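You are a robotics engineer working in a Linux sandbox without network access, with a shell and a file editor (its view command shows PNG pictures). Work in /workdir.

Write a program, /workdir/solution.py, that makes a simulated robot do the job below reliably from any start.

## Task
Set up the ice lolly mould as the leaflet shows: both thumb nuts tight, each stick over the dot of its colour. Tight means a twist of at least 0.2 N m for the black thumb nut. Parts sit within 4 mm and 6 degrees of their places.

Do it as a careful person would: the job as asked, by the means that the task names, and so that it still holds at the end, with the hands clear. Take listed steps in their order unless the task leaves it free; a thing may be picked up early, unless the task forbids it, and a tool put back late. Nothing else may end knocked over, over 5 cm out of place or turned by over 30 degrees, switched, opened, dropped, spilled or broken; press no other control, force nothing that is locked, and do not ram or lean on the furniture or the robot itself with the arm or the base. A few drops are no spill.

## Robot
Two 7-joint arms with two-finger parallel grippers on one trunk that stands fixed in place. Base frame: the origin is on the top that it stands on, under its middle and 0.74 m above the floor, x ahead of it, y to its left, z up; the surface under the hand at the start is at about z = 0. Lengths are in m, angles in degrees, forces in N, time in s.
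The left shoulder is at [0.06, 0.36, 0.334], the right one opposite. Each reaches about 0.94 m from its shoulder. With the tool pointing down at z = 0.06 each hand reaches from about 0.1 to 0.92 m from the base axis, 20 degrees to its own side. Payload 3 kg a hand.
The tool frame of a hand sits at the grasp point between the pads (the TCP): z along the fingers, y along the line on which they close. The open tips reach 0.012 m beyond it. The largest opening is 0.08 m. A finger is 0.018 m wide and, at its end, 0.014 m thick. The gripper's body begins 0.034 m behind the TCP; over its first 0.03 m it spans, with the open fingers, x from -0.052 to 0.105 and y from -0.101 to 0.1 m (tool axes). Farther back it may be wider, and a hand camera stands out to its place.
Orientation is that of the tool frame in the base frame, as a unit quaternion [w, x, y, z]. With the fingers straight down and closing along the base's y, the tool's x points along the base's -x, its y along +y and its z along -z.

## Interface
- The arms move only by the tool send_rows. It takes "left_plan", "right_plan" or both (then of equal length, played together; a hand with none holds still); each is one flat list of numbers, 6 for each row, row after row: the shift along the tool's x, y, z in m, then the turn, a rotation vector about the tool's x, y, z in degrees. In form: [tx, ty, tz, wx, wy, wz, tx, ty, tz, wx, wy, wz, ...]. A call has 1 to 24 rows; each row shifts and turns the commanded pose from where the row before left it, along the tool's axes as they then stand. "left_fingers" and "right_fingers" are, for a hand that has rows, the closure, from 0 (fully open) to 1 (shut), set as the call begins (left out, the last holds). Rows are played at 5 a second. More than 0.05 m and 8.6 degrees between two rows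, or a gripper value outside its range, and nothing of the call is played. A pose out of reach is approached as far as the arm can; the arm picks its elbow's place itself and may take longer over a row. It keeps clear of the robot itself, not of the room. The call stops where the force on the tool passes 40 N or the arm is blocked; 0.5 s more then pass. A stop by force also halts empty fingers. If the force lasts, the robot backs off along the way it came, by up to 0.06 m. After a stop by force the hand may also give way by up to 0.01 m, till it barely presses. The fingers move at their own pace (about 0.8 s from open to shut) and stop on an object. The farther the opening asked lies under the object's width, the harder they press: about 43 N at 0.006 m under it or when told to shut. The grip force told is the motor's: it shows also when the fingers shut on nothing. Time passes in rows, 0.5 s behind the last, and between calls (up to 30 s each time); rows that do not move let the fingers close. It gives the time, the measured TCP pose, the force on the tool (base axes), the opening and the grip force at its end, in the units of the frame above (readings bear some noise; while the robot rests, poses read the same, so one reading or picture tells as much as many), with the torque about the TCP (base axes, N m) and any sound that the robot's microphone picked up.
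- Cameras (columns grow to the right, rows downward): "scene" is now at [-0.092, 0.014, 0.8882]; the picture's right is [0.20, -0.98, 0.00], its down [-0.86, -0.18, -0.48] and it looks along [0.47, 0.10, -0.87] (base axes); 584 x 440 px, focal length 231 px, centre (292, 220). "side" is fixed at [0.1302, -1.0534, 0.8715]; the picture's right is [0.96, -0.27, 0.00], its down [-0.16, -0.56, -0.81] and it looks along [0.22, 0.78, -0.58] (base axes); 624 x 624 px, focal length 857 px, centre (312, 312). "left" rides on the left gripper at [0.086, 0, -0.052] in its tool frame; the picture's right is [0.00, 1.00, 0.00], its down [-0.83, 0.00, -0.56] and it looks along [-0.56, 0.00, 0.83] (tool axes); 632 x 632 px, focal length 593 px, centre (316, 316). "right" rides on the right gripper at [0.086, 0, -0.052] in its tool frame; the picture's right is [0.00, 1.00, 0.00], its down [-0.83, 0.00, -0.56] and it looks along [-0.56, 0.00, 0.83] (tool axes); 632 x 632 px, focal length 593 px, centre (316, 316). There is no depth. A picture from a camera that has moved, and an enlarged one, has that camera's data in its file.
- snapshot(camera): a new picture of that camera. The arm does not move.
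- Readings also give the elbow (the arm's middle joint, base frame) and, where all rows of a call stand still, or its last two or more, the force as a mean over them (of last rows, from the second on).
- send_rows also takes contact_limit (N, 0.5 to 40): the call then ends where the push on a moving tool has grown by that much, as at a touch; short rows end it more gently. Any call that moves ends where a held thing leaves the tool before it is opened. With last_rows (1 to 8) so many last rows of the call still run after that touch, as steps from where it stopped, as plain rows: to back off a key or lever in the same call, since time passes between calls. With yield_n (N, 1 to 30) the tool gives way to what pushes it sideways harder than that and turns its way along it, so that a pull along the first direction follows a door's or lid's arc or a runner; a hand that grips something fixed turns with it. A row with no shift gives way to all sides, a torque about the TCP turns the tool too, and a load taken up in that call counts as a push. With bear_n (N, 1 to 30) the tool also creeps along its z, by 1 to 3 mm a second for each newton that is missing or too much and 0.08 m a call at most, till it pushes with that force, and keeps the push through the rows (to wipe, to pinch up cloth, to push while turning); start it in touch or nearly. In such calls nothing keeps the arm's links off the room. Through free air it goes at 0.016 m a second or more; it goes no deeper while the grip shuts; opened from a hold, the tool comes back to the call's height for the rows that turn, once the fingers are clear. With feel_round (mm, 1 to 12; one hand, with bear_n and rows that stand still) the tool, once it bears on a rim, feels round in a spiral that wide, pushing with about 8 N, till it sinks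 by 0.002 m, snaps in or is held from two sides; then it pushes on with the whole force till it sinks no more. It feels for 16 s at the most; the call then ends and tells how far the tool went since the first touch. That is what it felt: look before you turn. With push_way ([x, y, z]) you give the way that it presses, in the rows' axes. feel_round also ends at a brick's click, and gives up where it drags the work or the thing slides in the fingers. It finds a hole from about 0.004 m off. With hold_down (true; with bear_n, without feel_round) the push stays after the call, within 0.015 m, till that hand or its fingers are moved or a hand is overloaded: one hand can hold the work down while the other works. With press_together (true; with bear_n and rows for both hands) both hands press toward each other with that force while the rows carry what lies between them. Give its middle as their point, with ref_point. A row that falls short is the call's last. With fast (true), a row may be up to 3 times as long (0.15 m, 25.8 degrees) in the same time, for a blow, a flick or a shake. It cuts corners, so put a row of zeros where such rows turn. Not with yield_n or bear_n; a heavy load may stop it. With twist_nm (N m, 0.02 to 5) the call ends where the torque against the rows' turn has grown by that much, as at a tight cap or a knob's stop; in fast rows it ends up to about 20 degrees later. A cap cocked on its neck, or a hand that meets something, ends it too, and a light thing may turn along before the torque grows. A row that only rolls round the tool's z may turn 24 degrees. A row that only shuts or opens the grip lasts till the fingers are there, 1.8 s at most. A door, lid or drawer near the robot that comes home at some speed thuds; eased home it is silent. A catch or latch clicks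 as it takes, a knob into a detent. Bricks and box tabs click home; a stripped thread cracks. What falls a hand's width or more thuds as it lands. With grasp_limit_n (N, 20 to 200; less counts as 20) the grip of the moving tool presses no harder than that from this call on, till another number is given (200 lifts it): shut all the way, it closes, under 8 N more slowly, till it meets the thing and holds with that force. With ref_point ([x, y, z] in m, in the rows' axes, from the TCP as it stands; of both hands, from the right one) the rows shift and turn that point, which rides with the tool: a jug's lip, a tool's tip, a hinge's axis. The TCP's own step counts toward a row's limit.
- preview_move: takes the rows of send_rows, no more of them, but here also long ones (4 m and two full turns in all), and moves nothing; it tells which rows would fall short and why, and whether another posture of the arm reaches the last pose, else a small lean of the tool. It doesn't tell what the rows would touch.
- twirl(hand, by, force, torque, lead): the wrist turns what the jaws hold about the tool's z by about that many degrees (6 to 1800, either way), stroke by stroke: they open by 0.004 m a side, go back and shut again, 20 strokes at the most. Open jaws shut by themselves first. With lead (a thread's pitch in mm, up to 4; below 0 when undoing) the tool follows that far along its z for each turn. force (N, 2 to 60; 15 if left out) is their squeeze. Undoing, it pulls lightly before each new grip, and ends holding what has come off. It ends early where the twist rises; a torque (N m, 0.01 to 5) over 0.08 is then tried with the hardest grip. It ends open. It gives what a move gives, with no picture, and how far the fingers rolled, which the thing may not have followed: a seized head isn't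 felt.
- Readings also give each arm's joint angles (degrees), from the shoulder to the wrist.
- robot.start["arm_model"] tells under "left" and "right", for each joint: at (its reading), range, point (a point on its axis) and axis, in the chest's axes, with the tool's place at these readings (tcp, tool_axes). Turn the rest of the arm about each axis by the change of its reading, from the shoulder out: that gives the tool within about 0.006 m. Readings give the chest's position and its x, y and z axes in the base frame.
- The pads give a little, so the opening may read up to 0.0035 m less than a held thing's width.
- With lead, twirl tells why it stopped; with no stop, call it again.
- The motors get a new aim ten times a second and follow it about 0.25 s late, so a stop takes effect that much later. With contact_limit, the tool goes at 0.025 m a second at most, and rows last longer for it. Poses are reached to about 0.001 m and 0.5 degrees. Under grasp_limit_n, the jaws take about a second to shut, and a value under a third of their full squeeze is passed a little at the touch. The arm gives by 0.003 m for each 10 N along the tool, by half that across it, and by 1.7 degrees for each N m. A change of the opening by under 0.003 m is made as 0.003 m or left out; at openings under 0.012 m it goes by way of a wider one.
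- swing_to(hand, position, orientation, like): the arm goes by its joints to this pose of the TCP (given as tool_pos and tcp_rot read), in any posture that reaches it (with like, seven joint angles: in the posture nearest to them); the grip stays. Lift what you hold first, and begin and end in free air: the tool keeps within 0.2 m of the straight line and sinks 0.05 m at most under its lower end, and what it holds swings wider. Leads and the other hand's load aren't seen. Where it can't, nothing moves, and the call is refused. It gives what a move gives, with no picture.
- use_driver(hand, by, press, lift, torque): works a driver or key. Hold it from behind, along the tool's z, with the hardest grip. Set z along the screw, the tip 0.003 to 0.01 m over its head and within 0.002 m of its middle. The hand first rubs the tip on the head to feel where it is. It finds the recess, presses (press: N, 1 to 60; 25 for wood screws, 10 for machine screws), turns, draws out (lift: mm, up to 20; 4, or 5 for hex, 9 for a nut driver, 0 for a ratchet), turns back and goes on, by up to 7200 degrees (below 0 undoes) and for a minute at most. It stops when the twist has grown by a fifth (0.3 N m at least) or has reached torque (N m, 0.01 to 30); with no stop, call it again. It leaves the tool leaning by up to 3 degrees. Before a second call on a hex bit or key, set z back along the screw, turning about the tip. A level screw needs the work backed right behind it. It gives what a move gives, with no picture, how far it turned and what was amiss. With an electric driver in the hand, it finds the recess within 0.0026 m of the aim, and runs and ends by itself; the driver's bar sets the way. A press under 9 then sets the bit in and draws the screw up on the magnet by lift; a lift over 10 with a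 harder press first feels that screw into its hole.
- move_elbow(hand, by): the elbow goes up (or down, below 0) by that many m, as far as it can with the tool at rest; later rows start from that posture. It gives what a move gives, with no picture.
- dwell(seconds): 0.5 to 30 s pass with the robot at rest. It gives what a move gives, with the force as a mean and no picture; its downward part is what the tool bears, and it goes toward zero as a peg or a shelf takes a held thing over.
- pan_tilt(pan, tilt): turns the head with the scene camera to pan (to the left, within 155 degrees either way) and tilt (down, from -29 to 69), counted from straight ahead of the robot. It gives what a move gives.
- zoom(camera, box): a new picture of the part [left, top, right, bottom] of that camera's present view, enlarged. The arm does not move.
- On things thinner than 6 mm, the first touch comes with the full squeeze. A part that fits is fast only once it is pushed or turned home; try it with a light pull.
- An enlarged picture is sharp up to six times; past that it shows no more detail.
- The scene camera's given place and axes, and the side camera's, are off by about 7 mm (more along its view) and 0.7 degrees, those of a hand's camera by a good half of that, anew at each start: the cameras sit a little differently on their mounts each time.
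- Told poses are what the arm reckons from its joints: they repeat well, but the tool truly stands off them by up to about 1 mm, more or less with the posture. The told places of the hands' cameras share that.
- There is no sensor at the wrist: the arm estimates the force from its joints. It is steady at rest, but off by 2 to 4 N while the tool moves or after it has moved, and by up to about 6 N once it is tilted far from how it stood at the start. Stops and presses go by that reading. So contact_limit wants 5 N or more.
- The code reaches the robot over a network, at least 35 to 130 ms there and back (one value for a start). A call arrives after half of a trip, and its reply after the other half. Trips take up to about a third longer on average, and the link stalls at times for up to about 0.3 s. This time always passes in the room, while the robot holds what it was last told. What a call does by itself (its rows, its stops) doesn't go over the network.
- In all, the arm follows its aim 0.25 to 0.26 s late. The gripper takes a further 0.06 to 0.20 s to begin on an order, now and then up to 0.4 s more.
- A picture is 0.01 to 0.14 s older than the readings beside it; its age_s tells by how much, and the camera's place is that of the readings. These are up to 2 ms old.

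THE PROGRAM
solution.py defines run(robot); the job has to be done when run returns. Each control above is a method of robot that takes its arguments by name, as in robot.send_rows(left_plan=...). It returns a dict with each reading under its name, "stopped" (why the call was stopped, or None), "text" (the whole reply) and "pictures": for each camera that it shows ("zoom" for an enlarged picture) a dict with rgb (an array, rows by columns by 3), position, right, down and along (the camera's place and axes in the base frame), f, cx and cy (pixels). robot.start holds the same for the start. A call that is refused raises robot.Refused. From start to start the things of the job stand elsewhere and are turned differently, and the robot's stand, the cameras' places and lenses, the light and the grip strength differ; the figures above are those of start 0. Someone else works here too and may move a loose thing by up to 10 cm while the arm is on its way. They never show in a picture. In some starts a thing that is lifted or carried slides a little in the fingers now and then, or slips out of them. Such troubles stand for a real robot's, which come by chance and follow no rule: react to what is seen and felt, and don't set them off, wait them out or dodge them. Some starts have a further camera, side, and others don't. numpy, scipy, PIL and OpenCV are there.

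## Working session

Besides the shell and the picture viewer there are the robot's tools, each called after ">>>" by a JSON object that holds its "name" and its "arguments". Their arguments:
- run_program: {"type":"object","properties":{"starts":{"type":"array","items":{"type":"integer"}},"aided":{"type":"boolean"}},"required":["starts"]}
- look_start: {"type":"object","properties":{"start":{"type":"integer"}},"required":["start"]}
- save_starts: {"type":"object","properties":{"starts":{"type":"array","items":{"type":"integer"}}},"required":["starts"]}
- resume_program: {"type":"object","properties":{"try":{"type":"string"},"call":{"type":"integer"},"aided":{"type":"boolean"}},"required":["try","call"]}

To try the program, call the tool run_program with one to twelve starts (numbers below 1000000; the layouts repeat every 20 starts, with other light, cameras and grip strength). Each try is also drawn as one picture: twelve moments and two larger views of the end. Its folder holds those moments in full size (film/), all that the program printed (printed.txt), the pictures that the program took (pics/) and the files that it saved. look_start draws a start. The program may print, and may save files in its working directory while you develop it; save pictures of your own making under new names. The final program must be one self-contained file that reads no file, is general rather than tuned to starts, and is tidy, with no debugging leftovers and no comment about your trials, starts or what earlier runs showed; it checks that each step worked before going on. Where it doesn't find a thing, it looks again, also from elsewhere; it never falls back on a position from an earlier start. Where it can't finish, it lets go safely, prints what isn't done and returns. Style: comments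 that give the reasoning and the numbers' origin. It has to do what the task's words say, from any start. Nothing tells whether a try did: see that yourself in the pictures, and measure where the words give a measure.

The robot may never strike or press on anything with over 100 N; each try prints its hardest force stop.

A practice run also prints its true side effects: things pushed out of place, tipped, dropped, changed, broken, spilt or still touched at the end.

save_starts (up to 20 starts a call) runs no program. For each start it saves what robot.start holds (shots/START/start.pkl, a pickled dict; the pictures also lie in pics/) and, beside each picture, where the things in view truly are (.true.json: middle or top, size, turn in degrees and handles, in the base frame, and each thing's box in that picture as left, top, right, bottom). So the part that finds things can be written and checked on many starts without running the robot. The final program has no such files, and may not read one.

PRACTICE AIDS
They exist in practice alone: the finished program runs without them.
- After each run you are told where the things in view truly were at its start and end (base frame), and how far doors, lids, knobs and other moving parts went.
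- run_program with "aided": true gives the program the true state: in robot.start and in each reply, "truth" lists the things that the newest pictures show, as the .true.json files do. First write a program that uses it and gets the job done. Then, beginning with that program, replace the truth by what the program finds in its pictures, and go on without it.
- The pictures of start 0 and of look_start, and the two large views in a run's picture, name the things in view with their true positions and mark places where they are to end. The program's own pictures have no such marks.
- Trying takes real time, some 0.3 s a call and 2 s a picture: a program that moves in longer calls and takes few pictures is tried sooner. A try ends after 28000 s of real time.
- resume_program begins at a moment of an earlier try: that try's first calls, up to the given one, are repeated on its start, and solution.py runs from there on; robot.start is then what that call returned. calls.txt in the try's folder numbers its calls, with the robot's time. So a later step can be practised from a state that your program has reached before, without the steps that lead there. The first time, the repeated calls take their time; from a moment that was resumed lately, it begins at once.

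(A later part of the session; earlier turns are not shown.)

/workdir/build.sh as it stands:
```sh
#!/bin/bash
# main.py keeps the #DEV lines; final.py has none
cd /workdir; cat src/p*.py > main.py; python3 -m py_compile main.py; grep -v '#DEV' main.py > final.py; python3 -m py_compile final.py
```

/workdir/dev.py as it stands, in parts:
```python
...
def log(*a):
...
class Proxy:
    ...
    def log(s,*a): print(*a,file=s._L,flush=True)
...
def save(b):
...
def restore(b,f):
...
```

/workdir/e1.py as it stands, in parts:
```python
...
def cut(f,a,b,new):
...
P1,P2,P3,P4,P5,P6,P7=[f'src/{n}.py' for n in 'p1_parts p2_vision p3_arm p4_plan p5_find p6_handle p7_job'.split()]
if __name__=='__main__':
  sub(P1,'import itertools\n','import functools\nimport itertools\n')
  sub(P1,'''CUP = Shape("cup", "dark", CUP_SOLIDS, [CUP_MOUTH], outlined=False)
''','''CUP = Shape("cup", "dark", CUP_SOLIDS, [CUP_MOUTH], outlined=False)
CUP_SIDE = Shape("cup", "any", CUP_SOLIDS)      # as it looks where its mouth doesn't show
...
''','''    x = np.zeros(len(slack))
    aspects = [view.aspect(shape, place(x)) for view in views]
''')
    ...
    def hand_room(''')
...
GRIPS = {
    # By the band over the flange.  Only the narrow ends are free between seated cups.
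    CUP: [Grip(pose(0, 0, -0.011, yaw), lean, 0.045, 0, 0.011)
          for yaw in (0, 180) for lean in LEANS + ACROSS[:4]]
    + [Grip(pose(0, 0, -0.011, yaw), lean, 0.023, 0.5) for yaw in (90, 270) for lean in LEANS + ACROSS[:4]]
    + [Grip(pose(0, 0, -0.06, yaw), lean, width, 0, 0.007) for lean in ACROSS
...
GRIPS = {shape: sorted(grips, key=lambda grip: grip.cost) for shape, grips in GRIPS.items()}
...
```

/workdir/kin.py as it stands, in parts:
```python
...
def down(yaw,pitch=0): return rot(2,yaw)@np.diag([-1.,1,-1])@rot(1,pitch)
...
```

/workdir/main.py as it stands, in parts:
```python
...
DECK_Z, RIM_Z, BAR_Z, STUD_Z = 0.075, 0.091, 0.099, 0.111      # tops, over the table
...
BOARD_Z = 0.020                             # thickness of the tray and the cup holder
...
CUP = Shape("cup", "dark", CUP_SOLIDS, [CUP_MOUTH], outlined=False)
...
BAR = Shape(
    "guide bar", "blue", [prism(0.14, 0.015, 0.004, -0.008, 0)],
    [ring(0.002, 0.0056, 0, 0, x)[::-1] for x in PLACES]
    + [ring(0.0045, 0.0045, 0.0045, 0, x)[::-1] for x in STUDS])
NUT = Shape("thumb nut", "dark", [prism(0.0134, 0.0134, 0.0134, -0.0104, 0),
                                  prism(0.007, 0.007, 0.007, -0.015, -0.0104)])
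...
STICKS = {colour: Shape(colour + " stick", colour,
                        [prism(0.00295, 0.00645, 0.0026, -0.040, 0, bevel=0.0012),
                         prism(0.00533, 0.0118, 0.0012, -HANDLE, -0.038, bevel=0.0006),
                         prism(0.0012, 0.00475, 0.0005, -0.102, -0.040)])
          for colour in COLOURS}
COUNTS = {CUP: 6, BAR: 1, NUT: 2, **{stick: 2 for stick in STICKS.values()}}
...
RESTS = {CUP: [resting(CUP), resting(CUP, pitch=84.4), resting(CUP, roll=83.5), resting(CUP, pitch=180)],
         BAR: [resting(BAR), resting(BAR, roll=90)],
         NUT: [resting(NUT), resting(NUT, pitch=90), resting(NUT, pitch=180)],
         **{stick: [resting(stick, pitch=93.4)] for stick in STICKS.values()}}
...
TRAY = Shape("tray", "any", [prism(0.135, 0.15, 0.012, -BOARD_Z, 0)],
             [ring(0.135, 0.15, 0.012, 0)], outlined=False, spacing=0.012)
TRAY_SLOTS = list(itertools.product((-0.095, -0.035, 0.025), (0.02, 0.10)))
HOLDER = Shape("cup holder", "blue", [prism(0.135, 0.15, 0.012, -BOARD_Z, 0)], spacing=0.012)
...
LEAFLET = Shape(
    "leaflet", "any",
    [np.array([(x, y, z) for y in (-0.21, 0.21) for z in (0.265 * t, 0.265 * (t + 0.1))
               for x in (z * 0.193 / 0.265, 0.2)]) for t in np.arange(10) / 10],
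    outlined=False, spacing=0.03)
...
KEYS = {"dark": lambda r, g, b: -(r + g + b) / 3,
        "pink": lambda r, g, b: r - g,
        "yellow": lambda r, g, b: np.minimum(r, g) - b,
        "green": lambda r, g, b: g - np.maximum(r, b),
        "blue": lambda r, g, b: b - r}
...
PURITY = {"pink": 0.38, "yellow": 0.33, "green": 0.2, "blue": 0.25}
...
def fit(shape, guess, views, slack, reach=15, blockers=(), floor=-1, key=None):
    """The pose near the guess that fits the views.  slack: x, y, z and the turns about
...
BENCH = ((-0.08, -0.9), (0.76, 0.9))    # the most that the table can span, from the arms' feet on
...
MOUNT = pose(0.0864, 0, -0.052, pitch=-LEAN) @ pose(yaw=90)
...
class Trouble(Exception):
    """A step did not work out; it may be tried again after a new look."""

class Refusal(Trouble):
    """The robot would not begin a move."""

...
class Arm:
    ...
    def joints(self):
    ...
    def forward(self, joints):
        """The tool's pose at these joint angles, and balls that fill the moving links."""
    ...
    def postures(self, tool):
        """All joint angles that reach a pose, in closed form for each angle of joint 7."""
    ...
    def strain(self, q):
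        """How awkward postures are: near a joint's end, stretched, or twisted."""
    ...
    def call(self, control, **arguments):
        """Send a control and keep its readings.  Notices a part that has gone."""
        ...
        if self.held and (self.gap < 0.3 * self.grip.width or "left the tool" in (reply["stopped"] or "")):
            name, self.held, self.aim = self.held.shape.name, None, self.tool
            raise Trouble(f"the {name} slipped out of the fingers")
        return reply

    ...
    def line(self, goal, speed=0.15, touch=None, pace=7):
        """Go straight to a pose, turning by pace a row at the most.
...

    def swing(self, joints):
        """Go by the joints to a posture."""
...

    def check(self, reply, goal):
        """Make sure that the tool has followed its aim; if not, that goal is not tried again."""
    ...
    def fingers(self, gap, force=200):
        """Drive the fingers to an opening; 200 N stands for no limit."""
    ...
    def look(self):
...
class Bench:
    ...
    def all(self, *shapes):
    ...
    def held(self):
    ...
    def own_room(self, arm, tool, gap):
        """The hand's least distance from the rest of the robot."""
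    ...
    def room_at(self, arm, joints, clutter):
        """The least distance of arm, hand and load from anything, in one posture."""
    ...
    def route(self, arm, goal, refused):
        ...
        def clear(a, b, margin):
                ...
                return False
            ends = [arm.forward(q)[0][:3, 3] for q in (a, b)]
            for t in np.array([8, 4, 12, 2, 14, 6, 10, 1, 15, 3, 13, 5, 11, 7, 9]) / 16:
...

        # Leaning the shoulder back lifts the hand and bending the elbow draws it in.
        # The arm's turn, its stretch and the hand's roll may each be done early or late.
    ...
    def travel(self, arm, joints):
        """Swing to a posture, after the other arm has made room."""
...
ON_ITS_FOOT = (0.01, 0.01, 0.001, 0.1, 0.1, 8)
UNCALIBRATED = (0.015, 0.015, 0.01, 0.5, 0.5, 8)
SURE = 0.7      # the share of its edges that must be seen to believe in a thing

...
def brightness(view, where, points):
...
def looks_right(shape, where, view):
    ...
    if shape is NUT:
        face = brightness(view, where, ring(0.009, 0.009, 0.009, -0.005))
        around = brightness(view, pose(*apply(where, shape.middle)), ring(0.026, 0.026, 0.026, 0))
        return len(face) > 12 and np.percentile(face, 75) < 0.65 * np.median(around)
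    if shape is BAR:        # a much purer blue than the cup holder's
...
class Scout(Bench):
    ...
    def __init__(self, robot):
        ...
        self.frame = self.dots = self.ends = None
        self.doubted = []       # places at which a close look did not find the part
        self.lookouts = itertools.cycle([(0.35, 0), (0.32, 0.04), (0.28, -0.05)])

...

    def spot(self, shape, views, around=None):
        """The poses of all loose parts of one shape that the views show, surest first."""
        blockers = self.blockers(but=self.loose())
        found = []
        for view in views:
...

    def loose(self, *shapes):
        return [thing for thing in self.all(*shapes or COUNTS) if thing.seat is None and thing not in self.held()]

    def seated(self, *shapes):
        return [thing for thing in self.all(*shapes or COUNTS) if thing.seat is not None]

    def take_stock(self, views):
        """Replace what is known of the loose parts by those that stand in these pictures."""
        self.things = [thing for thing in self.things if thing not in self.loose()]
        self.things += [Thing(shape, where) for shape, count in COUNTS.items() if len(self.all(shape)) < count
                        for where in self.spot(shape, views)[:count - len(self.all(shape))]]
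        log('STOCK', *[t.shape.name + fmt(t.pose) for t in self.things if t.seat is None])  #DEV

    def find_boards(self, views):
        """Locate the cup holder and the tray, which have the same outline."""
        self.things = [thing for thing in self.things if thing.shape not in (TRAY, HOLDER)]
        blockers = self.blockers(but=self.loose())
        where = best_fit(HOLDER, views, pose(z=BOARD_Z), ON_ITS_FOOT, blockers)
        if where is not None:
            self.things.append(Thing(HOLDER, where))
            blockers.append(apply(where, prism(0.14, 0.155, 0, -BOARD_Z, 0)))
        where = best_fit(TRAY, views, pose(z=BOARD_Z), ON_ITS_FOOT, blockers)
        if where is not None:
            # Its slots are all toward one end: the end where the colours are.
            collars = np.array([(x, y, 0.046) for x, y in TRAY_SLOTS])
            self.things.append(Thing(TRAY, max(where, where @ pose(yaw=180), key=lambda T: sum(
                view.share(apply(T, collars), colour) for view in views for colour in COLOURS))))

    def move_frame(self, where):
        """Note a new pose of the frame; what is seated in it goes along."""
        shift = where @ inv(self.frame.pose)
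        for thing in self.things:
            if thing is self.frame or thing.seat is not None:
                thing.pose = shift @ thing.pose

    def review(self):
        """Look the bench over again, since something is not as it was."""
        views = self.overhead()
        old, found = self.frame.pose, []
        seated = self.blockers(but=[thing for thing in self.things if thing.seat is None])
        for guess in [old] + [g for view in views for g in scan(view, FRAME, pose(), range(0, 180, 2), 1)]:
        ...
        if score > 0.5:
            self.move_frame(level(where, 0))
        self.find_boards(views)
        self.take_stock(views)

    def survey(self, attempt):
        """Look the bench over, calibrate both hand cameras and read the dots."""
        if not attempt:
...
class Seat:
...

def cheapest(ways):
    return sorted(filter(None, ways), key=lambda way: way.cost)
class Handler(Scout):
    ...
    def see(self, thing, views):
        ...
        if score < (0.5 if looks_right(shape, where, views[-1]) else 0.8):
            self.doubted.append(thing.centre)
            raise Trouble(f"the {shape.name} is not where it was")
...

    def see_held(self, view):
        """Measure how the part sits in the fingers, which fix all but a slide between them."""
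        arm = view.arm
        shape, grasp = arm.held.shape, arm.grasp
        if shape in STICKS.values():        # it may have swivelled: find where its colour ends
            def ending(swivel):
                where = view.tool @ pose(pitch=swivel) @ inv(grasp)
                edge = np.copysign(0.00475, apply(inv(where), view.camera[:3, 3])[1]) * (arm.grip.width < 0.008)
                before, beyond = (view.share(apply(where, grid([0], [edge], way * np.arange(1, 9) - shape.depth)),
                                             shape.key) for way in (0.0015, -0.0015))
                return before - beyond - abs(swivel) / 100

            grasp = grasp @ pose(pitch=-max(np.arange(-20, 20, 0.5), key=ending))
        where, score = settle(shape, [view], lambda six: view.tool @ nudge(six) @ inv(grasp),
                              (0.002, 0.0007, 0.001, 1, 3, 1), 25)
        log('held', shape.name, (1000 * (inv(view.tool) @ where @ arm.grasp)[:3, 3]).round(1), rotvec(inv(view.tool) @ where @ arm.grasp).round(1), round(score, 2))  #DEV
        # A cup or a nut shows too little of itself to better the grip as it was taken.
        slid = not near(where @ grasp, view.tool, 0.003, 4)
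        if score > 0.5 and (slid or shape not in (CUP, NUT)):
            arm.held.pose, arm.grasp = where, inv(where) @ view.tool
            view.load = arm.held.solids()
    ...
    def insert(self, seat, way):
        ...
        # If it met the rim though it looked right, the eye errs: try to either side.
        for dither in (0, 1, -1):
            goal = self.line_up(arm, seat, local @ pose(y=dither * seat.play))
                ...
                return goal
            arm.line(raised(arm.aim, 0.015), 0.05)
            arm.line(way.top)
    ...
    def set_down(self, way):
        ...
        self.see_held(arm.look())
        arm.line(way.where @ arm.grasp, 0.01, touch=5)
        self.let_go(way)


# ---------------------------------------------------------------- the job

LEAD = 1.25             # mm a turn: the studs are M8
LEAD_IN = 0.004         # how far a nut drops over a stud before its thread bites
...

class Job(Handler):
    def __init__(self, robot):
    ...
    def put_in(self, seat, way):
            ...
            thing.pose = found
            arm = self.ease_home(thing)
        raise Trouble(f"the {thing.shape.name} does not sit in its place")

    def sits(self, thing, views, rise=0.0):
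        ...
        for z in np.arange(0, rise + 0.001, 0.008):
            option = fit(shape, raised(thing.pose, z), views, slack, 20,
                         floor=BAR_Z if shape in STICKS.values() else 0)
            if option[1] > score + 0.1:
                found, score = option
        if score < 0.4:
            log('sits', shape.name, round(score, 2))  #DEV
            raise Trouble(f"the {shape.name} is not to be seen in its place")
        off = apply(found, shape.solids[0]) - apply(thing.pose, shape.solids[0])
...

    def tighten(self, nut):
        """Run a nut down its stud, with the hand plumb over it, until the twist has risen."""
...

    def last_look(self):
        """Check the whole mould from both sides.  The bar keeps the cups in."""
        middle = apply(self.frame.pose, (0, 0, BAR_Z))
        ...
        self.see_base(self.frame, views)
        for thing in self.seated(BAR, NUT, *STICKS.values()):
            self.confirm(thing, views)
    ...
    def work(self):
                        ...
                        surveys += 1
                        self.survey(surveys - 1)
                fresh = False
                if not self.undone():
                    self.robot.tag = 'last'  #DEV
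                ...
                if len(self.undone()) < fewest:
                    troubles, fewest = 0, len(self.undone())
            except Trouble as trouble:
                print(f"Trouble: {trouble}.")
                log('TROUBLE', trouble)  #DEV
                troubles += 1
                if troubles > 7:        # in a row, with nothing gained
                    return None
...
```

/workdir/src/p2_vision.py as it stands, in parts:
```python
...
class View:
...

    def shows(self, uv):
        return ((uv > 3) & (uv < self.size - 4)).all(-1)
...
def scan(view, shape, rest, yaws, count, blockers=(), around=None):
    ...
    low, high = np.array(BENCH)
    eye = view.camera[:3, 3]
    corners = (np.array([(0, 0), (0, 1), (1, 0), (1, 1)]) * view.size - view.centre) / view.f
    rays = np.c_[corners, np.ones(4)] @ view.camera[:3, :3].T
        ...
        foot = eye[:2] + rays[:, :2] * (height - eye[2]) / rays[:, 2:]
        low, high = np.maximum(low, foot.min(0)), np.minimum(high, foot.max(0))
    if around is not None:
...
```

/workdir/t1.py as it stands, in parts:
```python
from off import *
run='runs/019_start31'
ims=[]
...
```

```bash
cd /workdir && export OMP_NUM_THREADS=1 && cat > e2.py <<'E'
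from e1 import *
# ---- p3/p4: swings in halves
cut(P3,'    def swing(self','    def check(','''    def swing(self, joints, halvings=3):
        """Go by the joints to a posture; in two halves, where one swing won't do."""
        start, goal = self.joints, self.forward(joints)[0]
        path = np.array([self.forward(q)[0][:3, 3] for q in np.linspace(start, joints, 9)])
        # swing_to's own bounds are 0.2 m off the line and 0.05 m down.
        if not halvings or (norm(path - np.linspace(path[0], path[-1], 9), axis=1).max() < 0.16
                            and path[:, 2].min() > path[[0, -1], 2].min() - 0.04):
            try:
                reply = self.call("swing_to", hand=self.side, position=goal[:3, 3].tolist(), like=joints.tolist(),
                                  orientation=np.roll(Rotation.from_matrix(goal[:3, :3]).as_quat(), 1).tolist())
                self.aim = goal
                self.check(reply, goal)
                return
            except Refusal:
                if not halvings:
                    raise
        self.swing((start + joints) / 2, halvings - 1)
        self.swing(joints, halvings - 1)

''')
cut(P4,'            ends = [arm.forward(q)','        # Leaning the shoulder','''            count = max(12, int(np.abs(b - a)[:6].max() / 4))
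            return all(self.room_at(arm, a + k / count * (b - a), clutter) >= margin
                       for k in sorted(range(1, count), key=lambda k: k % 4))

''')
# ---- p5
sub(P5,'''        self.doubted = []       # places at which a close look did not find the part
''','''        self.lost = []          # parts that are not where they were last seen
        self.searched = []      # shapes and places for which a close look found nothing
''')
sub(P5,'np.percentile(face, 75) < 0.65 * np.median(around)','np.percentile(face, 75) < 0.65 * np.percentile(around, 80)')
cut(P5,'    def spot(self','    def find_boards(','''    def loose(self, *shapes):
        return [thing for thing in self.all(*shapes or COUNTS) if thing.seat is None and thing not in self.held()]

    def seated(self, *shapes):
        return [thing for thing in self.all(*shapes or COUNTS) if thing.seat is not None]

    def lose(self, thing):
        """Strike a part off what is known; it will be searched for."""
        self.things.remove(thing)
        self.lost.append(thing)
        self.searched = []

    def spot(self, shape, views):
        """The poses of the parts of one shape that stand upright in the views, surest first."""
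        blockers = self.blockers(but=self.loose())
        found = []
        for view in views:
            for guess, slack in self.guesses(shape, view, blockers):
                where, score = fit(shape, guess, [view], slack, 8, floor=self.floor(guess[:3, 3]) - 0.002)
                if (score > SURE and looks_right(shape, where, view)
                        and self.ends[0] < where[1, 3] < self.ends[1]):
                    found.append((score, where))
        poses = []
        for _, where in sorted(found, key=lambda entry: -entry[0]):
            if all(apart(where, known)[0] > 0.022 for known in poses):
                poses.append(where)
        return poses

    def guesses(self, shape, view, blockers):
        """Rough poses of an upright part in a picture, each with the slack of its fit."""
        if shape in STICKS.values():
            for tray in self.all(TRAY):     # a stick leans in its slot by some degrees
                for x, y in TRAY_SLOTS:
                    yield tray.pose @ pose(x, y, 0.086), (0.005, 0.005, 0.0005, 3, 3, 3)
            return
        # On a board, a cup stands 16 mm deep in a pocket and the bar lies on 10 mm rests.
        extra = {CUP: -0.016, BAR: 0.01, NUT: 0}[shape]
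        usual = BOARD_Z + extra + shape.depth
        for guess in scan(view, shape, pose(z=usual), YAWS[shape], 1 if shape is BAR else 7, blockers):
            if not self.floor(guess[:3, 3]):
                eye = view.camera[:3, 3]
                guess[:3, 3] = eye + (guess[:3, 3] - eye) * (shape.depth - eye[2]) / (usual - eye[2])
            yield guess, ON_ITS_FOOT

    def clues(self, shape, views):
        """Points at which a missing part may be, the likeliest first."""
        # A match from above goes first, a doubtful one after the place where the part was lost.
        clues = [(0.75, thing.centre) for thing in self.lost[::-1] if thing.shape is shape]
        clues += [(0.55, apply(self.frame.pose, (x, y, 0))) for x, y in grid((0, -0.1, 0.1), (-0.04, 0.04))]
        for view in views:
            if shape in STICKS.values():        # any patch of its colour
                known = [thing.centre + 1.3 * (solid - thing.centre) for thing in self.all(shape)
                         for solid in thing.solids()] + self.all(LEAFLET)[0].solids()
                patches = view.mask(known) * (view.key(shape.key) > PURITY[shape.key] / 2 * (view.rgb.max(2) + 20))
                _, _, stats, middles = cv2.connectedComponentsWithStats(patches.astype(np.uint8))
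                clues += [(np.tanh(area / 150), view.ground(uv, 0.02))      # lying, it fills 700 pixels
                          for area, uv in zip(stats[1:, cv2.CC_STAT_AREA], middles[1:]) if area > 25]
                continue
            for rest in RESTS[shape]:
                aspect = CUP_SIDE if shape is CUP and tilt(rest) > 25 else shape
                for guess in scan(view, aspect, raised(rest, BOARD_Z / 2), YAWS[aspect], 3, self.blockers()):
                    where, score = fit(shape, guess, [view], ANYHOW, 8)
                    if looks_right(shape, where, view):
                        clues.append((score, apply(where, shape.middle)))
        return [point for _, point in sorted(clues, key=lambda clue: -clue[0])
                if self.ends[0] < point[1] < self.ends[1] and BENCH[0][0] < point[0] < self.wall + 0.05
                and min(norm(point[:2] - foot) for foot in [(0, 0)] + [arm.shoulder[:2] for arm in self.arms]) > 0.06]

    def close_views(self, point, distance):
        """Pictures of a point from three sides, or as many as the arms can take."""
        views = {}
        arms = sorted(self.arms, key=lambda arm: abs(norm(point - arm.shoulder) - 0.56))
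        ahead = np.degrees(np.arctan2(*(point - arms[0].shoulder)[1::-1]))
        for arm, side in itertools.product(arms, (0, 100, -100, 180, 50, -50)):
            if len(views) < 3 and side not in views:
                view = self.view_of(arm, point, ahead + side, distance, (10, -5, 22))
                if view:
                    views[side] = view
        return list(views.values())

    def inspect(self, shape, point):
        """Look closely round a point for a part in any attitude, and note it if it is there."""
        # What was higher than a seat has fallen since.
        point = np.r_[point[:2], max(point[2], 0.02) if point[2] < 0.125 else 0.03]
        views = self.close_views(point, 0.42 if shape is BAR else 0.3)
        taken = [thing.centre for thing in self.all(shape)]
        best, most = None, 0.5
        for z in sorted((0.02, 0.055, 0.09, 0.125), key=lambda z: abs(z - point[2])) if len(views) > 1 else ():
            for guess in hunt(shape, views, np.r_[point[:2], z], taken) if most < 0.8 else ():
                where, score = fit(shape, fit(shape, guess, views, ANYHOW, 8)[0], views, ANYHOW, 4)
                # It must rest on something.  That alone tells an upturned nut from an upright one.
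                lowest = apply(where, shape.corners)[:, 2].min()
                score -= min(0.1, 20 * np.abs(lowest - np.array([0, BOARD_Z, DECK_Z, RIM_Z, BAR_Z])).min())
                if (score > most and any(looks_right(shape, where, view) for view in views)
                        and all(norm(apply(where, shape.middle) - centre) > 0.012 for centre in taken)):
                    best, most = where, score
        log('INSPECT', shape.name, (1000 * point).round(), len(views), best is not None and fmt(best), round(most, 2))  #DEV
        if best is None:
            self.searched.append((shape, point))
        else:
            self.things.append(Thing(shape, best))

    def still_there(self, thing, views):
        """Whether a part shows at its place in one of the views that have it, if any has."""
        views = [view for view in views if len(view.colours(apply(thing.pose, thing.shape.box))) == 2]
        fits = [fit(thing.shape, thing.pose, [view], ON_ITS_FOOT, 4, floor=BOARD_Z) for view in views]
        return not views or any(score > 0.5 and near(where, thing.pose, 0.005, 10)
                                and looks_right(thing.shape, where, view)
                                for view, (where, score) in zip(views, fits))

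    def take_stock(self, views):
        """Check the loose parts against pictures from above, and search for those that are missing."""
        for thing in self.loose():
            if not self.still_there(thing, views):
                self.lose(thing)
        for shape, count in COUNTS.items():
            looks = 3 + count - len(self.all(shape))
            for point in self.clues(shape, views) if looks > 3 else ():
                if looks and len(self.all(shape)) < count and not any(
                        kind is shape and norm((point - place)[:2]) < 0.04 for kind, place in self.searched):
                    self.robot.tag = 'inspect'  #DEV
                    self.inspect(shape, point)
                    looks -= 1
        self.lost = [thing for thing in self.lost if len(self.all(thing.shape)) < COUNTS[thing.shape]]
        log('STOCK', *[t.shape.name + fmt(t.pose) for t in self.things if t.seat is None])  #DEV

''')
sub(P5,'''SURE = 0.7 ''','''ANYHOW = (0.01, 0.01, 0.01, 10, 10, 10)
YAWS = {CUP: range(0, 180, 10), CUP_SIDE: range(0, 360, 6), BAR: range(0, 180, 2), NUT: range(0, 360, 30)}
SURE = 0.7 ''')
sub(P5,'floor=BOARD_Z) for view',') for view')
sub(P5,'ON_ITS_FOOT, 4, ) for','ON_ITS_FOOT, 4) for')
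cut(P5,'''        self.things = [thing for thing in self.things if thing.shape not in (TRAY, HOLDER)]''','''        blockers = self.blockers(but=self.loose())
        where = best_fit(HOLDER''','')
sub(P5,'''            self.move_frame(level(where, 0))
        self.find_boards(views)
''','''            self.move_frame(level(where, 0))
        boards = self.all(TRAY, HOLDER)
        self.find_boards(views)
        self.things = [thing for thing in self.things if thing not in boards or len(self.all(thing.shape)) < 2]
''')
sub(P5,'''        self.find_boards(views)
        self.take_stock(views)
''','''        self.find_boards(views)
        self.things += [Thing(shape, where) for shape, count in COUNTS.items()
                        for where in self.spot(shape, views)[:count]]
        self.take_stock(views)
''')
sub(P2,'''    def shows(self''','''    def ground(self, uv, z):
        """Where the rays through pixels come down to a height; NaN if they don't."""
        eye, flat = self.camera[:3, 3], (uv - self.centre) / self.f
        rays = flat @ self.camera[:3, :2].T + self.camera[:3, 2]
        return eye + rays * (z - eye[2]) / np.where(rays[..., 2:] < 0, rays[..., 2:], np.nan)

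    def shows(self''')
cut(P2,'''    eye = view.camera[:3, 3]
    corners = (np''','''        low, high = np.maximum(low, foot''','''    foot = view.ground(grid((0, 1), (0, 1)) * view.size, height)[:, :2]
    if np.isfinite(foot).all():
''')
# ---- p6
sub(P6,'self.doubted.append(thing.centre)','self.lose(thing)')
cut(P6,'    def see_held(',"        log('held'",'''    def see_held(self, view):
        """Measure how the part sits in the fingers, which fix all but a slide between them."""
        arm = view.arm
        shape, grasp = arm.held.shape, arm.grasp
        # Its colour finds a stick, but makes it a pixel too thin or too thick, which would
        # put it 2 mm off along the view.  So its plain edges have the last word.
        for key, reach in [(None, 25), ("any", 2)][:1 + (shape in STICKS.values())]:
            if shape in STICKS.values():
                grasp = grasp @ pose(pitch=-swivel(view, grasp))
            where, score = settle(shape, [view], lambda six: view.tool @ nudge(six) @ inv(grasp),
                                  (0.002, 0.0007, 0.0015, 1, 3, 1), reach, key=key)
            grasp = inv(where) @ view.tool
''')
sub(P6,'not near(where @ grasp, view.tool, 0.003, 4)','not near(grasp, arm.grasp, 0.003, 4)')
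sub(P6,'arm.held.pose, arm.grasp = where, inv(where) @ view.tool','arm.held.pose, arm.grasp = where, grasp')
sub(P6,'''def cheapest(''','''def swivel(view, grasp):
    """How far a held stick has turned between the pads, by where its colour ends."""
    shape, angles = view.held, np.arange(-20, 20, 0.2)
    # The corner of the blade that is nearer to the camera ends its outline.
    corner = np.copysign(0.00475, apply(grasp, MOUNT[:3, 3])[1]) * (view.arm.grip.width < 0.008)
    ends = apply(inv(grasp), [(0, corner, -shape.depth), (0, corner, 0.001 - shape.depth)])
    tips, inner = view.project(apply(view.tool, ends @ turn(1, -angles))).swapaxes(0, 1)
    inward = unit(inner - tips)[:, None]
    back, aside = grid(np.r_[1:7, -6:0], range(-8, 9, 2)).T[..., None]
    r, g, b = rgb = pick(view.rgb, tips[:, None] + back * inward + aside * inward[..., ::-1] * (1, -1)).T
    tint = np.tanh(4 * KEYS[shape.key](r, g, b) / (rgb.max(0) + 10) / PURITY[shape.key] - 1.6)
    before, beyond = tint.reshape(2, 6, 9, -1).max(2).mean(1)
    return angles[np.argmax(before - beyond - np.abs(angles) / 100)]


def cheapest(''')
cut(P6,'        for dither in (0, 1, -1):','            arm.line(raised(arm.aim, 0.015)','''        for dither in (0, 1.3, -1.3, 2.6, -2.6):
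            goal = self.line_up(arm, seat, local @ pose(y=dither * seat.play))
            # Slowly at the mouth: a stop comes 0.25 s late, which is 2 mm or 7 N at this pace.
            self.lower(arm, goal, max(0, seat.deep - 0.008), 0.008)
            log('entry', dither, round(1000 * (seat.deep - self.height(arm, goal)), 1))  #DEV
            # On a rim, the arm's give alone lets the hand sink by 2 or 3 mm.
            on_rim = self.height(arm, goal) > seat.deep - 0.003
            if shape is NUT and on_rim:
                self.feel_in(arm, 3)
                log('felt', round(1000 * (seat.deep - self.height(arm, goal)), 1))  #DEV
            elif shape is not NUT and not on_rim:
                # The last millimetre it sinks by itself, and centres as it does.
                self.lower(arm, goal, way.short + 0.001, 0.025)
                if shape is BAR and self.height(arm, goal) > 0.003:     # it has caught on the studs
                    self.feel_in(arm, 2)
            if seat.deep - self.height(arm, goal) > min(0.007, seat.deep - 0.001):
                log('lowered', fmt(inv(goal) @ arm.tool @ inv(arm.grasp)))  #DEV
                return goal
''')
sub(P6,'''        arm.line(way.where @ arm.grasp, 0.01, touch=5)
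        self.let_go(way)
''','''        arm.line(way.where @ arm.grasp, 0.01, touch=5)
        self.let_go(way)
        if tilt(way.where) > 10:        # it may have rolled
            self.lose(thing)
            self.robot.tag = 'inspect'  #DEV
            self.inspect(thing.shape, thing.centre)
''')
# ---- p3: a slip
sub(P3,'''class Refusal(''','''class Slip(Trouble):
    """A part has left the fingers."""

    def __init__(self, thing):
        super().__init__(f"the {thing.shape.name} slipped out of the fingers")
        self.thing = thing


class Refusal(''')
cut(P3,'            name, self.held, self.aim =','        return reply','''            thing, self.held, self.aim = self.held, None, self.tool
            thing.pose = self.tool @ inv(self.grasp)
            raise Slip(thing)
''')
# ---- p7
sub(P7,'''            arm = self.ease_home(thing)
        raise Trouble(''','''            arm = self.ease_home(thing)
        self.lose(thing)
        raise Trouble(''')
sub(P7,'''            option = fit(shape, raised(thing.pose, z), views, slack, 20,
                         floor=BAR_Z if shape in STICKS.values() else 0)
            if option[1] > score + 0.1:
                found, score = option
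''','''            for key in (None, "any") if shape is NUT else (None,):      # it may stand against the black mast
                option = fit(shape, raised(thing.pose, z), views, slack, 6 if key else 20,
                             floor=BAR_Z if shape in STICKS.values() else 0, key=key)
                if option[1] > score + 0.1 and (not key or looks_right(shape, option[0], views[0])):
                    found, score = option
''')
sub(P7,'''            raise Trouble(f"the {shape.name} is not to be seen''','''            self.lose(thing)
            raise Trouble(f"the {shape.name} is not to be seen''')
cut(P7,'    def tighten(','    def last_look','''    def plan_strokes(self, nut):
        """The way to stand plumb over a nut, and how far the hand can roll there in one go."""
        clutter, plan = self.clutter(but=[nut]), NO_PLAN
        # The pads reach its head at every height if the tips stay 0.003 m over the bar.
        where = level(nut.pose, NUT_Z + 0.001)
        for way in cheapest(self.way(arm, grip, nut, where, SPREAD, clutter)
                            for arm in self.arms for grip in GRIPS[NUT] if not grip.lean):
            # Strokes are as long as the wrist and the room for the hand's camera allow.
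            poses = [where @ way.grip.tool @ pose(yaw=roll) for roll in range(0, 151, 15)]
            for stroke in (150, 105, 60, 30):
                if way.cost + 500 / stroke < plan[0]:
                    cost = self.reach(way.arm, poses[:1 + stroke // 15], 0.04, clutter)[0]
                    plan = better(plan, (way.cost + 500 / stroke + cost, way, stroke))
        if not plan[1]:
            raise Trouble("no hand gets over the thumb nut")
        log('TIGHTEN', plan[1].arm.side, round(plan[0], 1), plan[2], plan[1].joints.round())  #DEV
        return plan[1:]

    def wind(self, way, start, stroke):
        """Turn stroke by stroke, till the twist rises or the hand has dragged the frame aside.
        Returns why the last stroke stopped, and how far the fingers rolled in all."""
        arm, stopped, rolled = way.arm, None, 0
        arm.line(raised(start, 0.02), pace=20)
        if not arm.line(start, 0.02, touch=8):
            raise Trouble("the fingers met something on the way to the thumb nut")
        while not stopped and rolled < 1200 and norm((arm.tool - start)[:2, 3]) < 0.0025:
            if rolled:
                arm.line(start, pace=20)
            stopped = arm.call("twirl", hand=arm.side, by=stroke, torque=TORQUE, lead=LEAD)["stopped"]
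            arm.aim, rolled = arm.tool, rolled + stroke
            if arm.gap < way.grip.width + 0.004:    # where it has no room, it ends with the jaws shut
                arm.fingers(way.grip.width + SPREAD)
        arm.line(raised(arm.aim, 0.04), 0.06)
        return stopped, rolled

    def tighten(self, nut):
        """Run a nut down its stud until it is tight."""
        save(self)  #DEV
        way, stroke = self.plan_strokes(nut)
        arm, rose = way.arm, False
        arm.fingers(way.grip.width + SPREAD)
        self.travel(arm, way.joints)
        # From the lead-in to the bar it is 8 mm, or 6.4 turns: 16 full strokes.
        for _ in range(24):
            self.see_base(self.frame, [arm.look()])
            stopped, rolled = self.wind(way, level(nut.pose, NUT_Z + 0.001) @ way.grip.tool, stroke)
            log('wound', rolled, stopped)  #DEV
            if stopped and "nothing" in stopped:
                self.lose(nut)
                raise Trouble("the thumb nut is not on its stud")
            if stopped and "rose to the torque" not in stopped and "too hard" not in stopped:
                arm.barred += [way.low @ pose(yaw=roll) for roll in range(-30, 31, 15)]
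                raise Trouble(f"the thumb nut could not be turned: {stopped}")
            # Off the stud's axis, dragging the frame raises the twist too.  So the nut is
            # tight only if the twist comes again at once, with the hand newly centred.
            again, rose = rose and rolled == stroke, twist(stopped) >= ENOUGH
            if again and rose:
                view = arm.look()
                nut.pose[2, 3] = NUT_Z
                self.see_base(self.frame, [view])
                self.confirm(nut, [view])
                self.tight.append(nut)
                return
        arm.barred.append(way.low)
        raise Trouble("the thumb nut does not get tight")

    def confirm(self, thing, views):
        """Check by eye that a seated part is in its place."""
        if norm(self.sits(thing, views)[1], axis=1).max() > TOLERANCE:
            self.lose(thing)
            raise Trouble(f"the {thing.shape.name} does not sit in its place")

    def note_seated(self):
        """Count those parts as seated that a search has found in their places."""
        for thing in self.loose():
            shape = thing.shape
            for seat in self.seats(shape):
                off = min(norm(apply(thing.pose, shape.solids[0]) - apply(goal, shape.solids[0]), axis=1).max()
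                          for goal in seat.goals(shape))
                if shape is NUT:        # anywhere along its stud
                    off = norm((thing.pose - seat.pose)[:3, 3] * (1, 1, 0.25))
                if off < TOLERANCE:
                    thing.pose, thing.seat = seat.pose, seat.index

''')
sub(P7,'''NUT_Z = ''','''ENOUGH = 0.27           # N m: taken as tight, too, where the frame or the jaws give way first
NUT_Z = ''')
sub(P7,'''class Job(''','''def twist(stopped):
    """The torque that a twirl reached, from its report."""
    told = re.search(r"at about ([\\d.]+) N m", stopped or "")
    return TORQUE if "rose to the torque" in (stopped or "") else float(told[1]) if told else 0.0


class Job(''')
sub(P1,'import itertools\n','import itertools\nimport re\n')
sub(P7,'self.seated(BAR, NUT, *STICKS.values())','self.seated(NUT, *STICKS.values())')
sub(P7,'The bar keeps the cups in.','The nuts keep the bar on, and the bar the cups in.')
sub(P7,'''                        self.survey(surveys - 1)
''','''                        self.survey(surveys - 1)
                    self.note_seated()
''')
sub(P7,'''                    troubles, fewest = 0, len(self.undone())
''','''                    troubles, fewest = 0, len(self.undone())
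                    for arm in self.arms:
                        arm.barred.clear()
''')
sub(P7,'''                troubles += 1
''','''                if isinstance(trouble, Slip):
                    self.lose(trouble.thing)
                troubles += 1
''')
E
python3 e2.py && ./build.sh && cat > t3.py <<'E'
from off import *
run='runs/017_start17'
b,_=at(run,180); V=views(b,run,'fallen'); dev._L=sys.stdout
b.close_views=lambda *a:V
t=time.time(); b.inspect(CUP,np.array([.19,.45,.02])); print(time.time()-t)
T=b.things[-1]; print(T.centre); print(repr(T.pose))
show([draw(v,[(CUP_SIDE,T.pose)]) for v in V])
for run,sh in [('018_start16',CUP),('018_start18',CUP),('016_start0',CUP),('019_start25',STICKS['green']),('019_start31',STICKS['green']),('019_start23',NUT)]:
    run='runs/'+run
    b=Job(FakeRobot(run)); st=sorted(glob.glob(run+'/state*')); dev.restore(b,st[-1])
    V=views(b,run,'review')[-6:]; t=time.time()
    print(run,[c.round(3).tolist() for c in b.clues(sh,V)[:5]],time.time()-t,[b.still_there(t,V) for t in b.loose()])
E
python3 t3.py
```

```text
INSPECT cup [190. 450.  20.] 3 (206.3 485.0 30.4 y-7.3 t74.2) 0.79
31.999155044555664
[0.17  0.469 0.019]
array([[ 0.31 , -0.351,  0.884,  0.206],
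       [-0.04 ,  0.924,  0.38 ,  0.485],
       [-0.95 , -0.153,  0.273,  0.03 ],
       [ 0.   ,  0.   ,  0.   ,  1.   ]])
runs/018_start16 [[0.414, 0.321, 0.009], [0.416, 0.321, 0.011], [0.4, 0.319, 0.053], [0.251, -0.028, 0.05], [0.245, 0.196, 0.051]] 10.317660808563232 [True, True, True, True, True, True, True, True, True]
runs/018_start18 [[0.405, 0.37, 0.051], [0.02, 0.435, 0.051], [0.171, 0.247, 0.049], [0.142, 0.245, 0.002], [0.014, -0.284, 0.04]] 9.892238140106201 [True, True, True, True, True, True, True, True, True]
runs/016_start0 [[0.054, -0.442, 0.054], [0.315, 0.597, 0.017], [0.312, 0.601, 0.049], [0.312, 0.598, 0.005], [0.432, -0.322, 0.038]] 10.624675989151001 [True, True, True, True, True, True, True]
runs/019_start25 [[0.263, 0.222, 0.02], [0.262, 0.218, 0.02], [0.184, 0.203, 0.02], [0.183, 0.215, 0.02], [0.186, 0.228, 0.02]] 0.19573616981506348 []
runs/019_start31 [[0.11, 0.055, 0.02], [0.114, 0.047, 0.02], [0.091, 0.08, 0.02], [0.291, -0.125, 0.0], [0.246, -0.059, 0.0]] 0.19834494590759277 []
runs/019_start23 [[0.432, -0.316, 0.022], [0.413, 0.415, 0.023], [0.276, 0.405, 0.024], [0.29, 0.328, 0.025], [0.279, 0.409, 0.028]] 3.7683794498443604 [True, True, True, True, True]
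```

View /workdir/v/a.png

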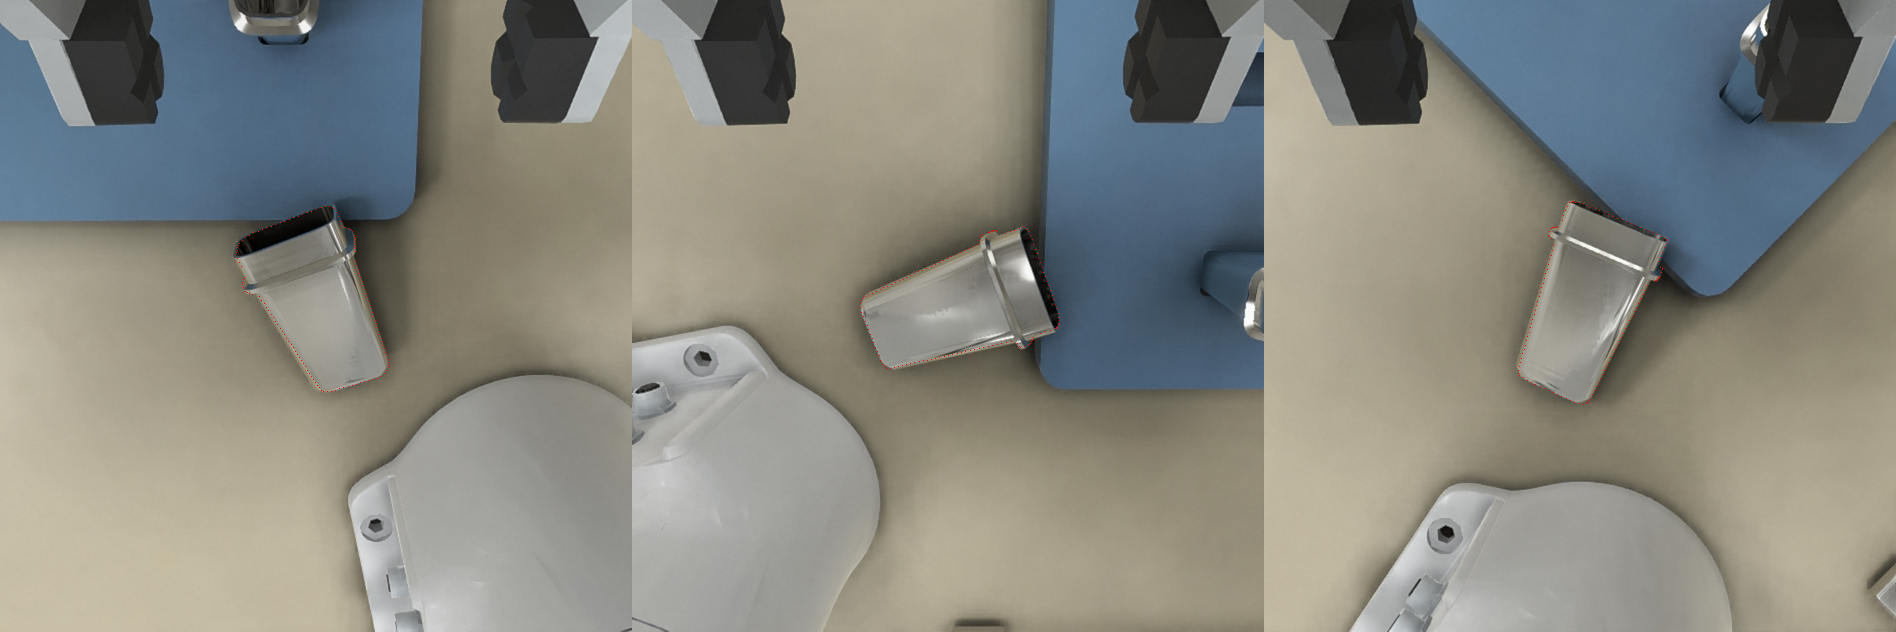

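```bash
cd /workdir && export OMP_NUM_THREADS=1
cat > e2.py <<'E'
from e1 import *
sub(P5,'''                    where, score = fit(shape, guess, [view], ANYHOW, 8)
                    if looks_right(shape, where, view):
                        clues.append((score, apply(where, shape.middle)))
''','''                    where, score = fit(shape, guess, [view], ON_ITS_FOOT, 8)
                    if looks_right(shape, where, view):     # the other views must have it at that height, too
                        where, agreed = fit(shape, where, views, (0.005, 0.005, 0.003, 5, 5, 5), 5)
                        clues.append(((score + agreed) / 2 - 0.15 * (tilt(rest) > 170), apply(where, shape.middle)))
''')
sub(P5,'''        return len(face) > 12 and np.percentile(face, 75) < 0.65 * np.percentile(around, 80)''',
'''        return (len(face) > 12 and np.percentile(face, 75) < 0.65 * np.percentile(around, 80)
                and view.share(apply(where, disc), "blue") < 0.5)       # as the holder's pockets are''')
sub(P5,'''        face = brightness(view, where, ring(0.009, 0.009, 0.009, -0.005))
''','''        disc = ring(0.009, 0.009, 0.009, -0.005)
        face = brightness(view, where, disc)
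''')
sub(P5,'if most < 0.8 else','if most < 0.75 else')
sub(P5,'''                and min(norm(point[:2] - foot) for foot in [(0, 0)] + [arm.shoulder[:2] for arm in self.arms]) > 0.06]''',
'''                and norm(point[:2]) > 0.06 and all(norm((point - arm.shoulder)[:2]) > 0.08 for arm in self.arms)]''')
E
python3 e2.py && ./build.sh && cat > t3.py <<'E'
from off import *
for run,sh in [('018_start16',CUP),('018_start18',CUP),('016_start0',CUP),('019_start23',NUT)]:
    run='runs/'+run
    b=Job(FakeRobot(run)); st=sorted(glob.glob(run+'/state*')); dev.restore(b,st[-1])
    V=views(b,run,'review')[-6:]; t=time.time()
    print(run,[c.round(3).tolist() for c in b.clues(sh,V)[:5]],time.time()-t)
run='runs/017_start17'
b,_=at(run,180); dev._L=sys.stdout
T=np.array([[ 0.31 , -0.351,  0.884,  0.206],[-0.04 ,  0.924,  0.38 ,  0.485],[-0.95 , -0.153,  0.273,  0.031 ],[0,0,0,1]]); T[:3,:3]=Rotation.from_matrix(T[:3,:3]).as_matrix()
b.things=[t for t in b.things if t not in b.loose(CUP)]
c=Thing(CUP,T); b.things.append(c); cl=b.clutter(but=[c])
for g in GRIPS[CUP]:
    tool=T@g.tool
    if tool[2,2]<-.3:
        print(fmt(g.at),g.lean,'room %.4f'%b.hand_room(tool,g.width+SPREAD,cl),[('%.3f'%b.own_room(a,tool,g.width+SPREAD),'%.1f'%a.strain(a.postures(tool)).min(initial=np.inf),'%.1f'%b.reach(a,[tool],g.width+SPREAD,cl)[0],(w:=b.way(a,g,c,T,SPREAD,cl)) and round(w.cost)) for a in b.arms[1:]])
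E
python3 t3.py; python3 t2.py
```

```text
runs/018_start16 [[0.414, 0.321, 0.011], [0.413, 0.318, 0.019], [0.142, -0.641, 0.022], [0.144, -0.648, 0.021], [0.342, -0.678, 0.027]] 11.549875497817993
runs/018_start18 [[0.148, 0.247, 0.012], [0.149, 0.245, 0.016], [0.012, -0.285, 0.034], [0.149, 0.244, 0.029], [0.167, 0.249, 0.021]] 11.804149866104126
runs/016_start0 [[0.314, 0.599, 0.012], [0.314, 0.599, 0.015], [0.424, -0.288, 0.023], [0.23, -0.336, 0.026], [0.23, -0.336, 0.026]] 11.6896231174469
runs/019_start23 [[0.231, -0.021, 0.0], [0.208, 0.055, 0.0], [0.135, -0.049, 0.0], [0.112, 0.027, 0.0], [0.327, 0.007, 0.0]] 3.9365181922912598
(0.0 0.0 -11.0 y0.0 t0.0) -10 room -0.0202 [('0.091', 'inf', 'inf', None)]
(0.0 0.0 -11.0 y180.0 t0.0) 10 room -0.0788 [('0.091', 'inf', 'inf', None)]
(0.0 0.0 -11.0 y0.0 t0.0) -20 room -0.0076 [('0.081', 'inf', 'inf', None)]
(0.0 0.0 -11.0 y180.0 t0.0) 20 room -0.0603 [('0.091', 'inf', 'inf', None)]
(0.0 0.0 -11.0 y0.0 t0.0) -25 room -0.0012 [('0.071', 'inf', 'inf', None)]
(0.0 0.0 -11.0 y180.0 t0.0) 25 room -0.0505 [('0.091', 'inf', 'inf', None)]
(0.0 0.0 -11.0 y90.0 t0.0) -20 room -0.0756 [('0.095', 'inf', 'inf', None)]
(0.0 0.0 -11.0 y-90.0 t0.0) 20 room -0.0756 [('0.095', 'inf', 'inf', None)]
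(0.0 0.0 -11.0 y0.0 t0.0) -30 room 0.0046 [('0.062', 'inf', 'inf', None)]
(0.0 0.0 -11.0 y180.0 t0.0) 30 room -0.0402 [('0.092', 'inf', 'inf', None)]
(0.0 0.0 -11.0 y90.0 t0.0) -25 room -0.0748 [('0.095', 'inf', 'inf', None)]
(0.0 0.0 -11.0 y-90.0 t0.0) 25 room -0.0748 [('0.095', 'inf', 'inf', None)]
(0.0 0.0 -11.0 y90.0 t0.0) -30 room -0.0743 [('0.086', 'inf', 'inf', None)]
(0.0 0.0 -11.0 y-90.0 t0.0) 30 room -0.0743 [('0.095', 'inf', 'inf', None)]
(0.0 0.0 -11.0 y0.0 t0.0) -40 room 0.0047 [('0.044', 'inf', 'inf', None)]
(0.0 0.0 -11.0 y180.0 t0.0) 40 room -0.0191 [('0.092', 'inf', 'inf', None)]
(0.0 0.0 -11.0 y0.0 t0.0) -45 room 0.0051 [('0.036', 'inf', 'inf', None)]
(0.0 0.0 -11.0 y180.0 t0.0) 45 room -0.0083 [('0.087', 'inf', 'inf', None)]
(0.0 0.0 -11.0 y90.0 t0.0) -40 room -0.0757 [('0.065', 'inf', 'inf', None)]
(0.0 0.0 -11.0 y-90.0 t0.0) 40 room -0.0757 [('0.093', 'inf', 'inf', None)]
(0.0 0.0 -11.0 y0.0 t0.0) -50 room 0.0058 [('0.029', 'inf', 'inf', None)]
(0.0 0.0 -11.0 y180.0 t0.0) 50 room 0.0023 [('0.082', 'inf', 'inf', None)]
(0.0 0.0 -11.0 y90.0 t0.0) -45 room -0.0765 [('0.055', 'inf', 'inf', None)]
(0.0 0.0 -11.0 y-90.0 t0.0) 45 room -0.0765 [('0.090', 'inf', 'inf', None)]
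(0.0 0.0 -11.0 y0.0 t0.0) -60 room 0.0065 [('0.015', 'inf', 'inf', None)]
(0.0 0.0 -11.0 y180.0 t0.0) 60 room 0.0065 [('0.072', 'inf', 'inf', None)]
(0.0 0.0 -11.0 y0.0 t0.0) -70 room 0.0065 [('0.003', 'inf', 'inf', None)]
(0.0 0.0 -11.0 y180.0 t0.0) 70 room 0.0065 [('0.062', 'inf', 'inf', None)]
(0.0 0.0 -60.0 y180.0 t0.0) 70 room 0.0059 [('0.014', 'inf', 'inf', None)]
(0.0 0.0 -60.0 y0.0 t0.0) -70 room 0.0059 [('-0.028', 'inf', 'inf', None)]
(0.0 0.0 -11.0 y0.0 t0.0) -90 room 0.0011 [('-0.017', 'inf', 'inf', None)]
(0.0 0.0 -11.0 y180.0 t0.0) 90 room 0.0011 [('0.011', 'inf', 'inf', None)]
(0.0 0.0 -60.0 y180.0 t0.0) 90 room 0.0013 [('-0.037', 'inf', 'inf', None)]
(0.0 0.0 -60.0 y0.0 t0.0) -90 room 0.0013 [('-0.038', 'inf', 'inf', None)]
(0.0 0.0 -60.0 y180.0 t0.0) 110 room 0.0013 [('-0.079', 'inf', 'inf', None)]
(0.0 0.0 -60.0 y0.0 t0.0) -110 room -0.0160 [('-0.079', 'inf', 'inf', None)]
(0.0 0.0 -60.0 y180.0 t0.0) 130 room -0.0012 [('-0.079', 'inf', 'inf', None)]
(0.0 0.0 -60.0 y0.0 t0.0) -130 room -0.0553 [('-0.079', 'inf', 'inf', None)]
```

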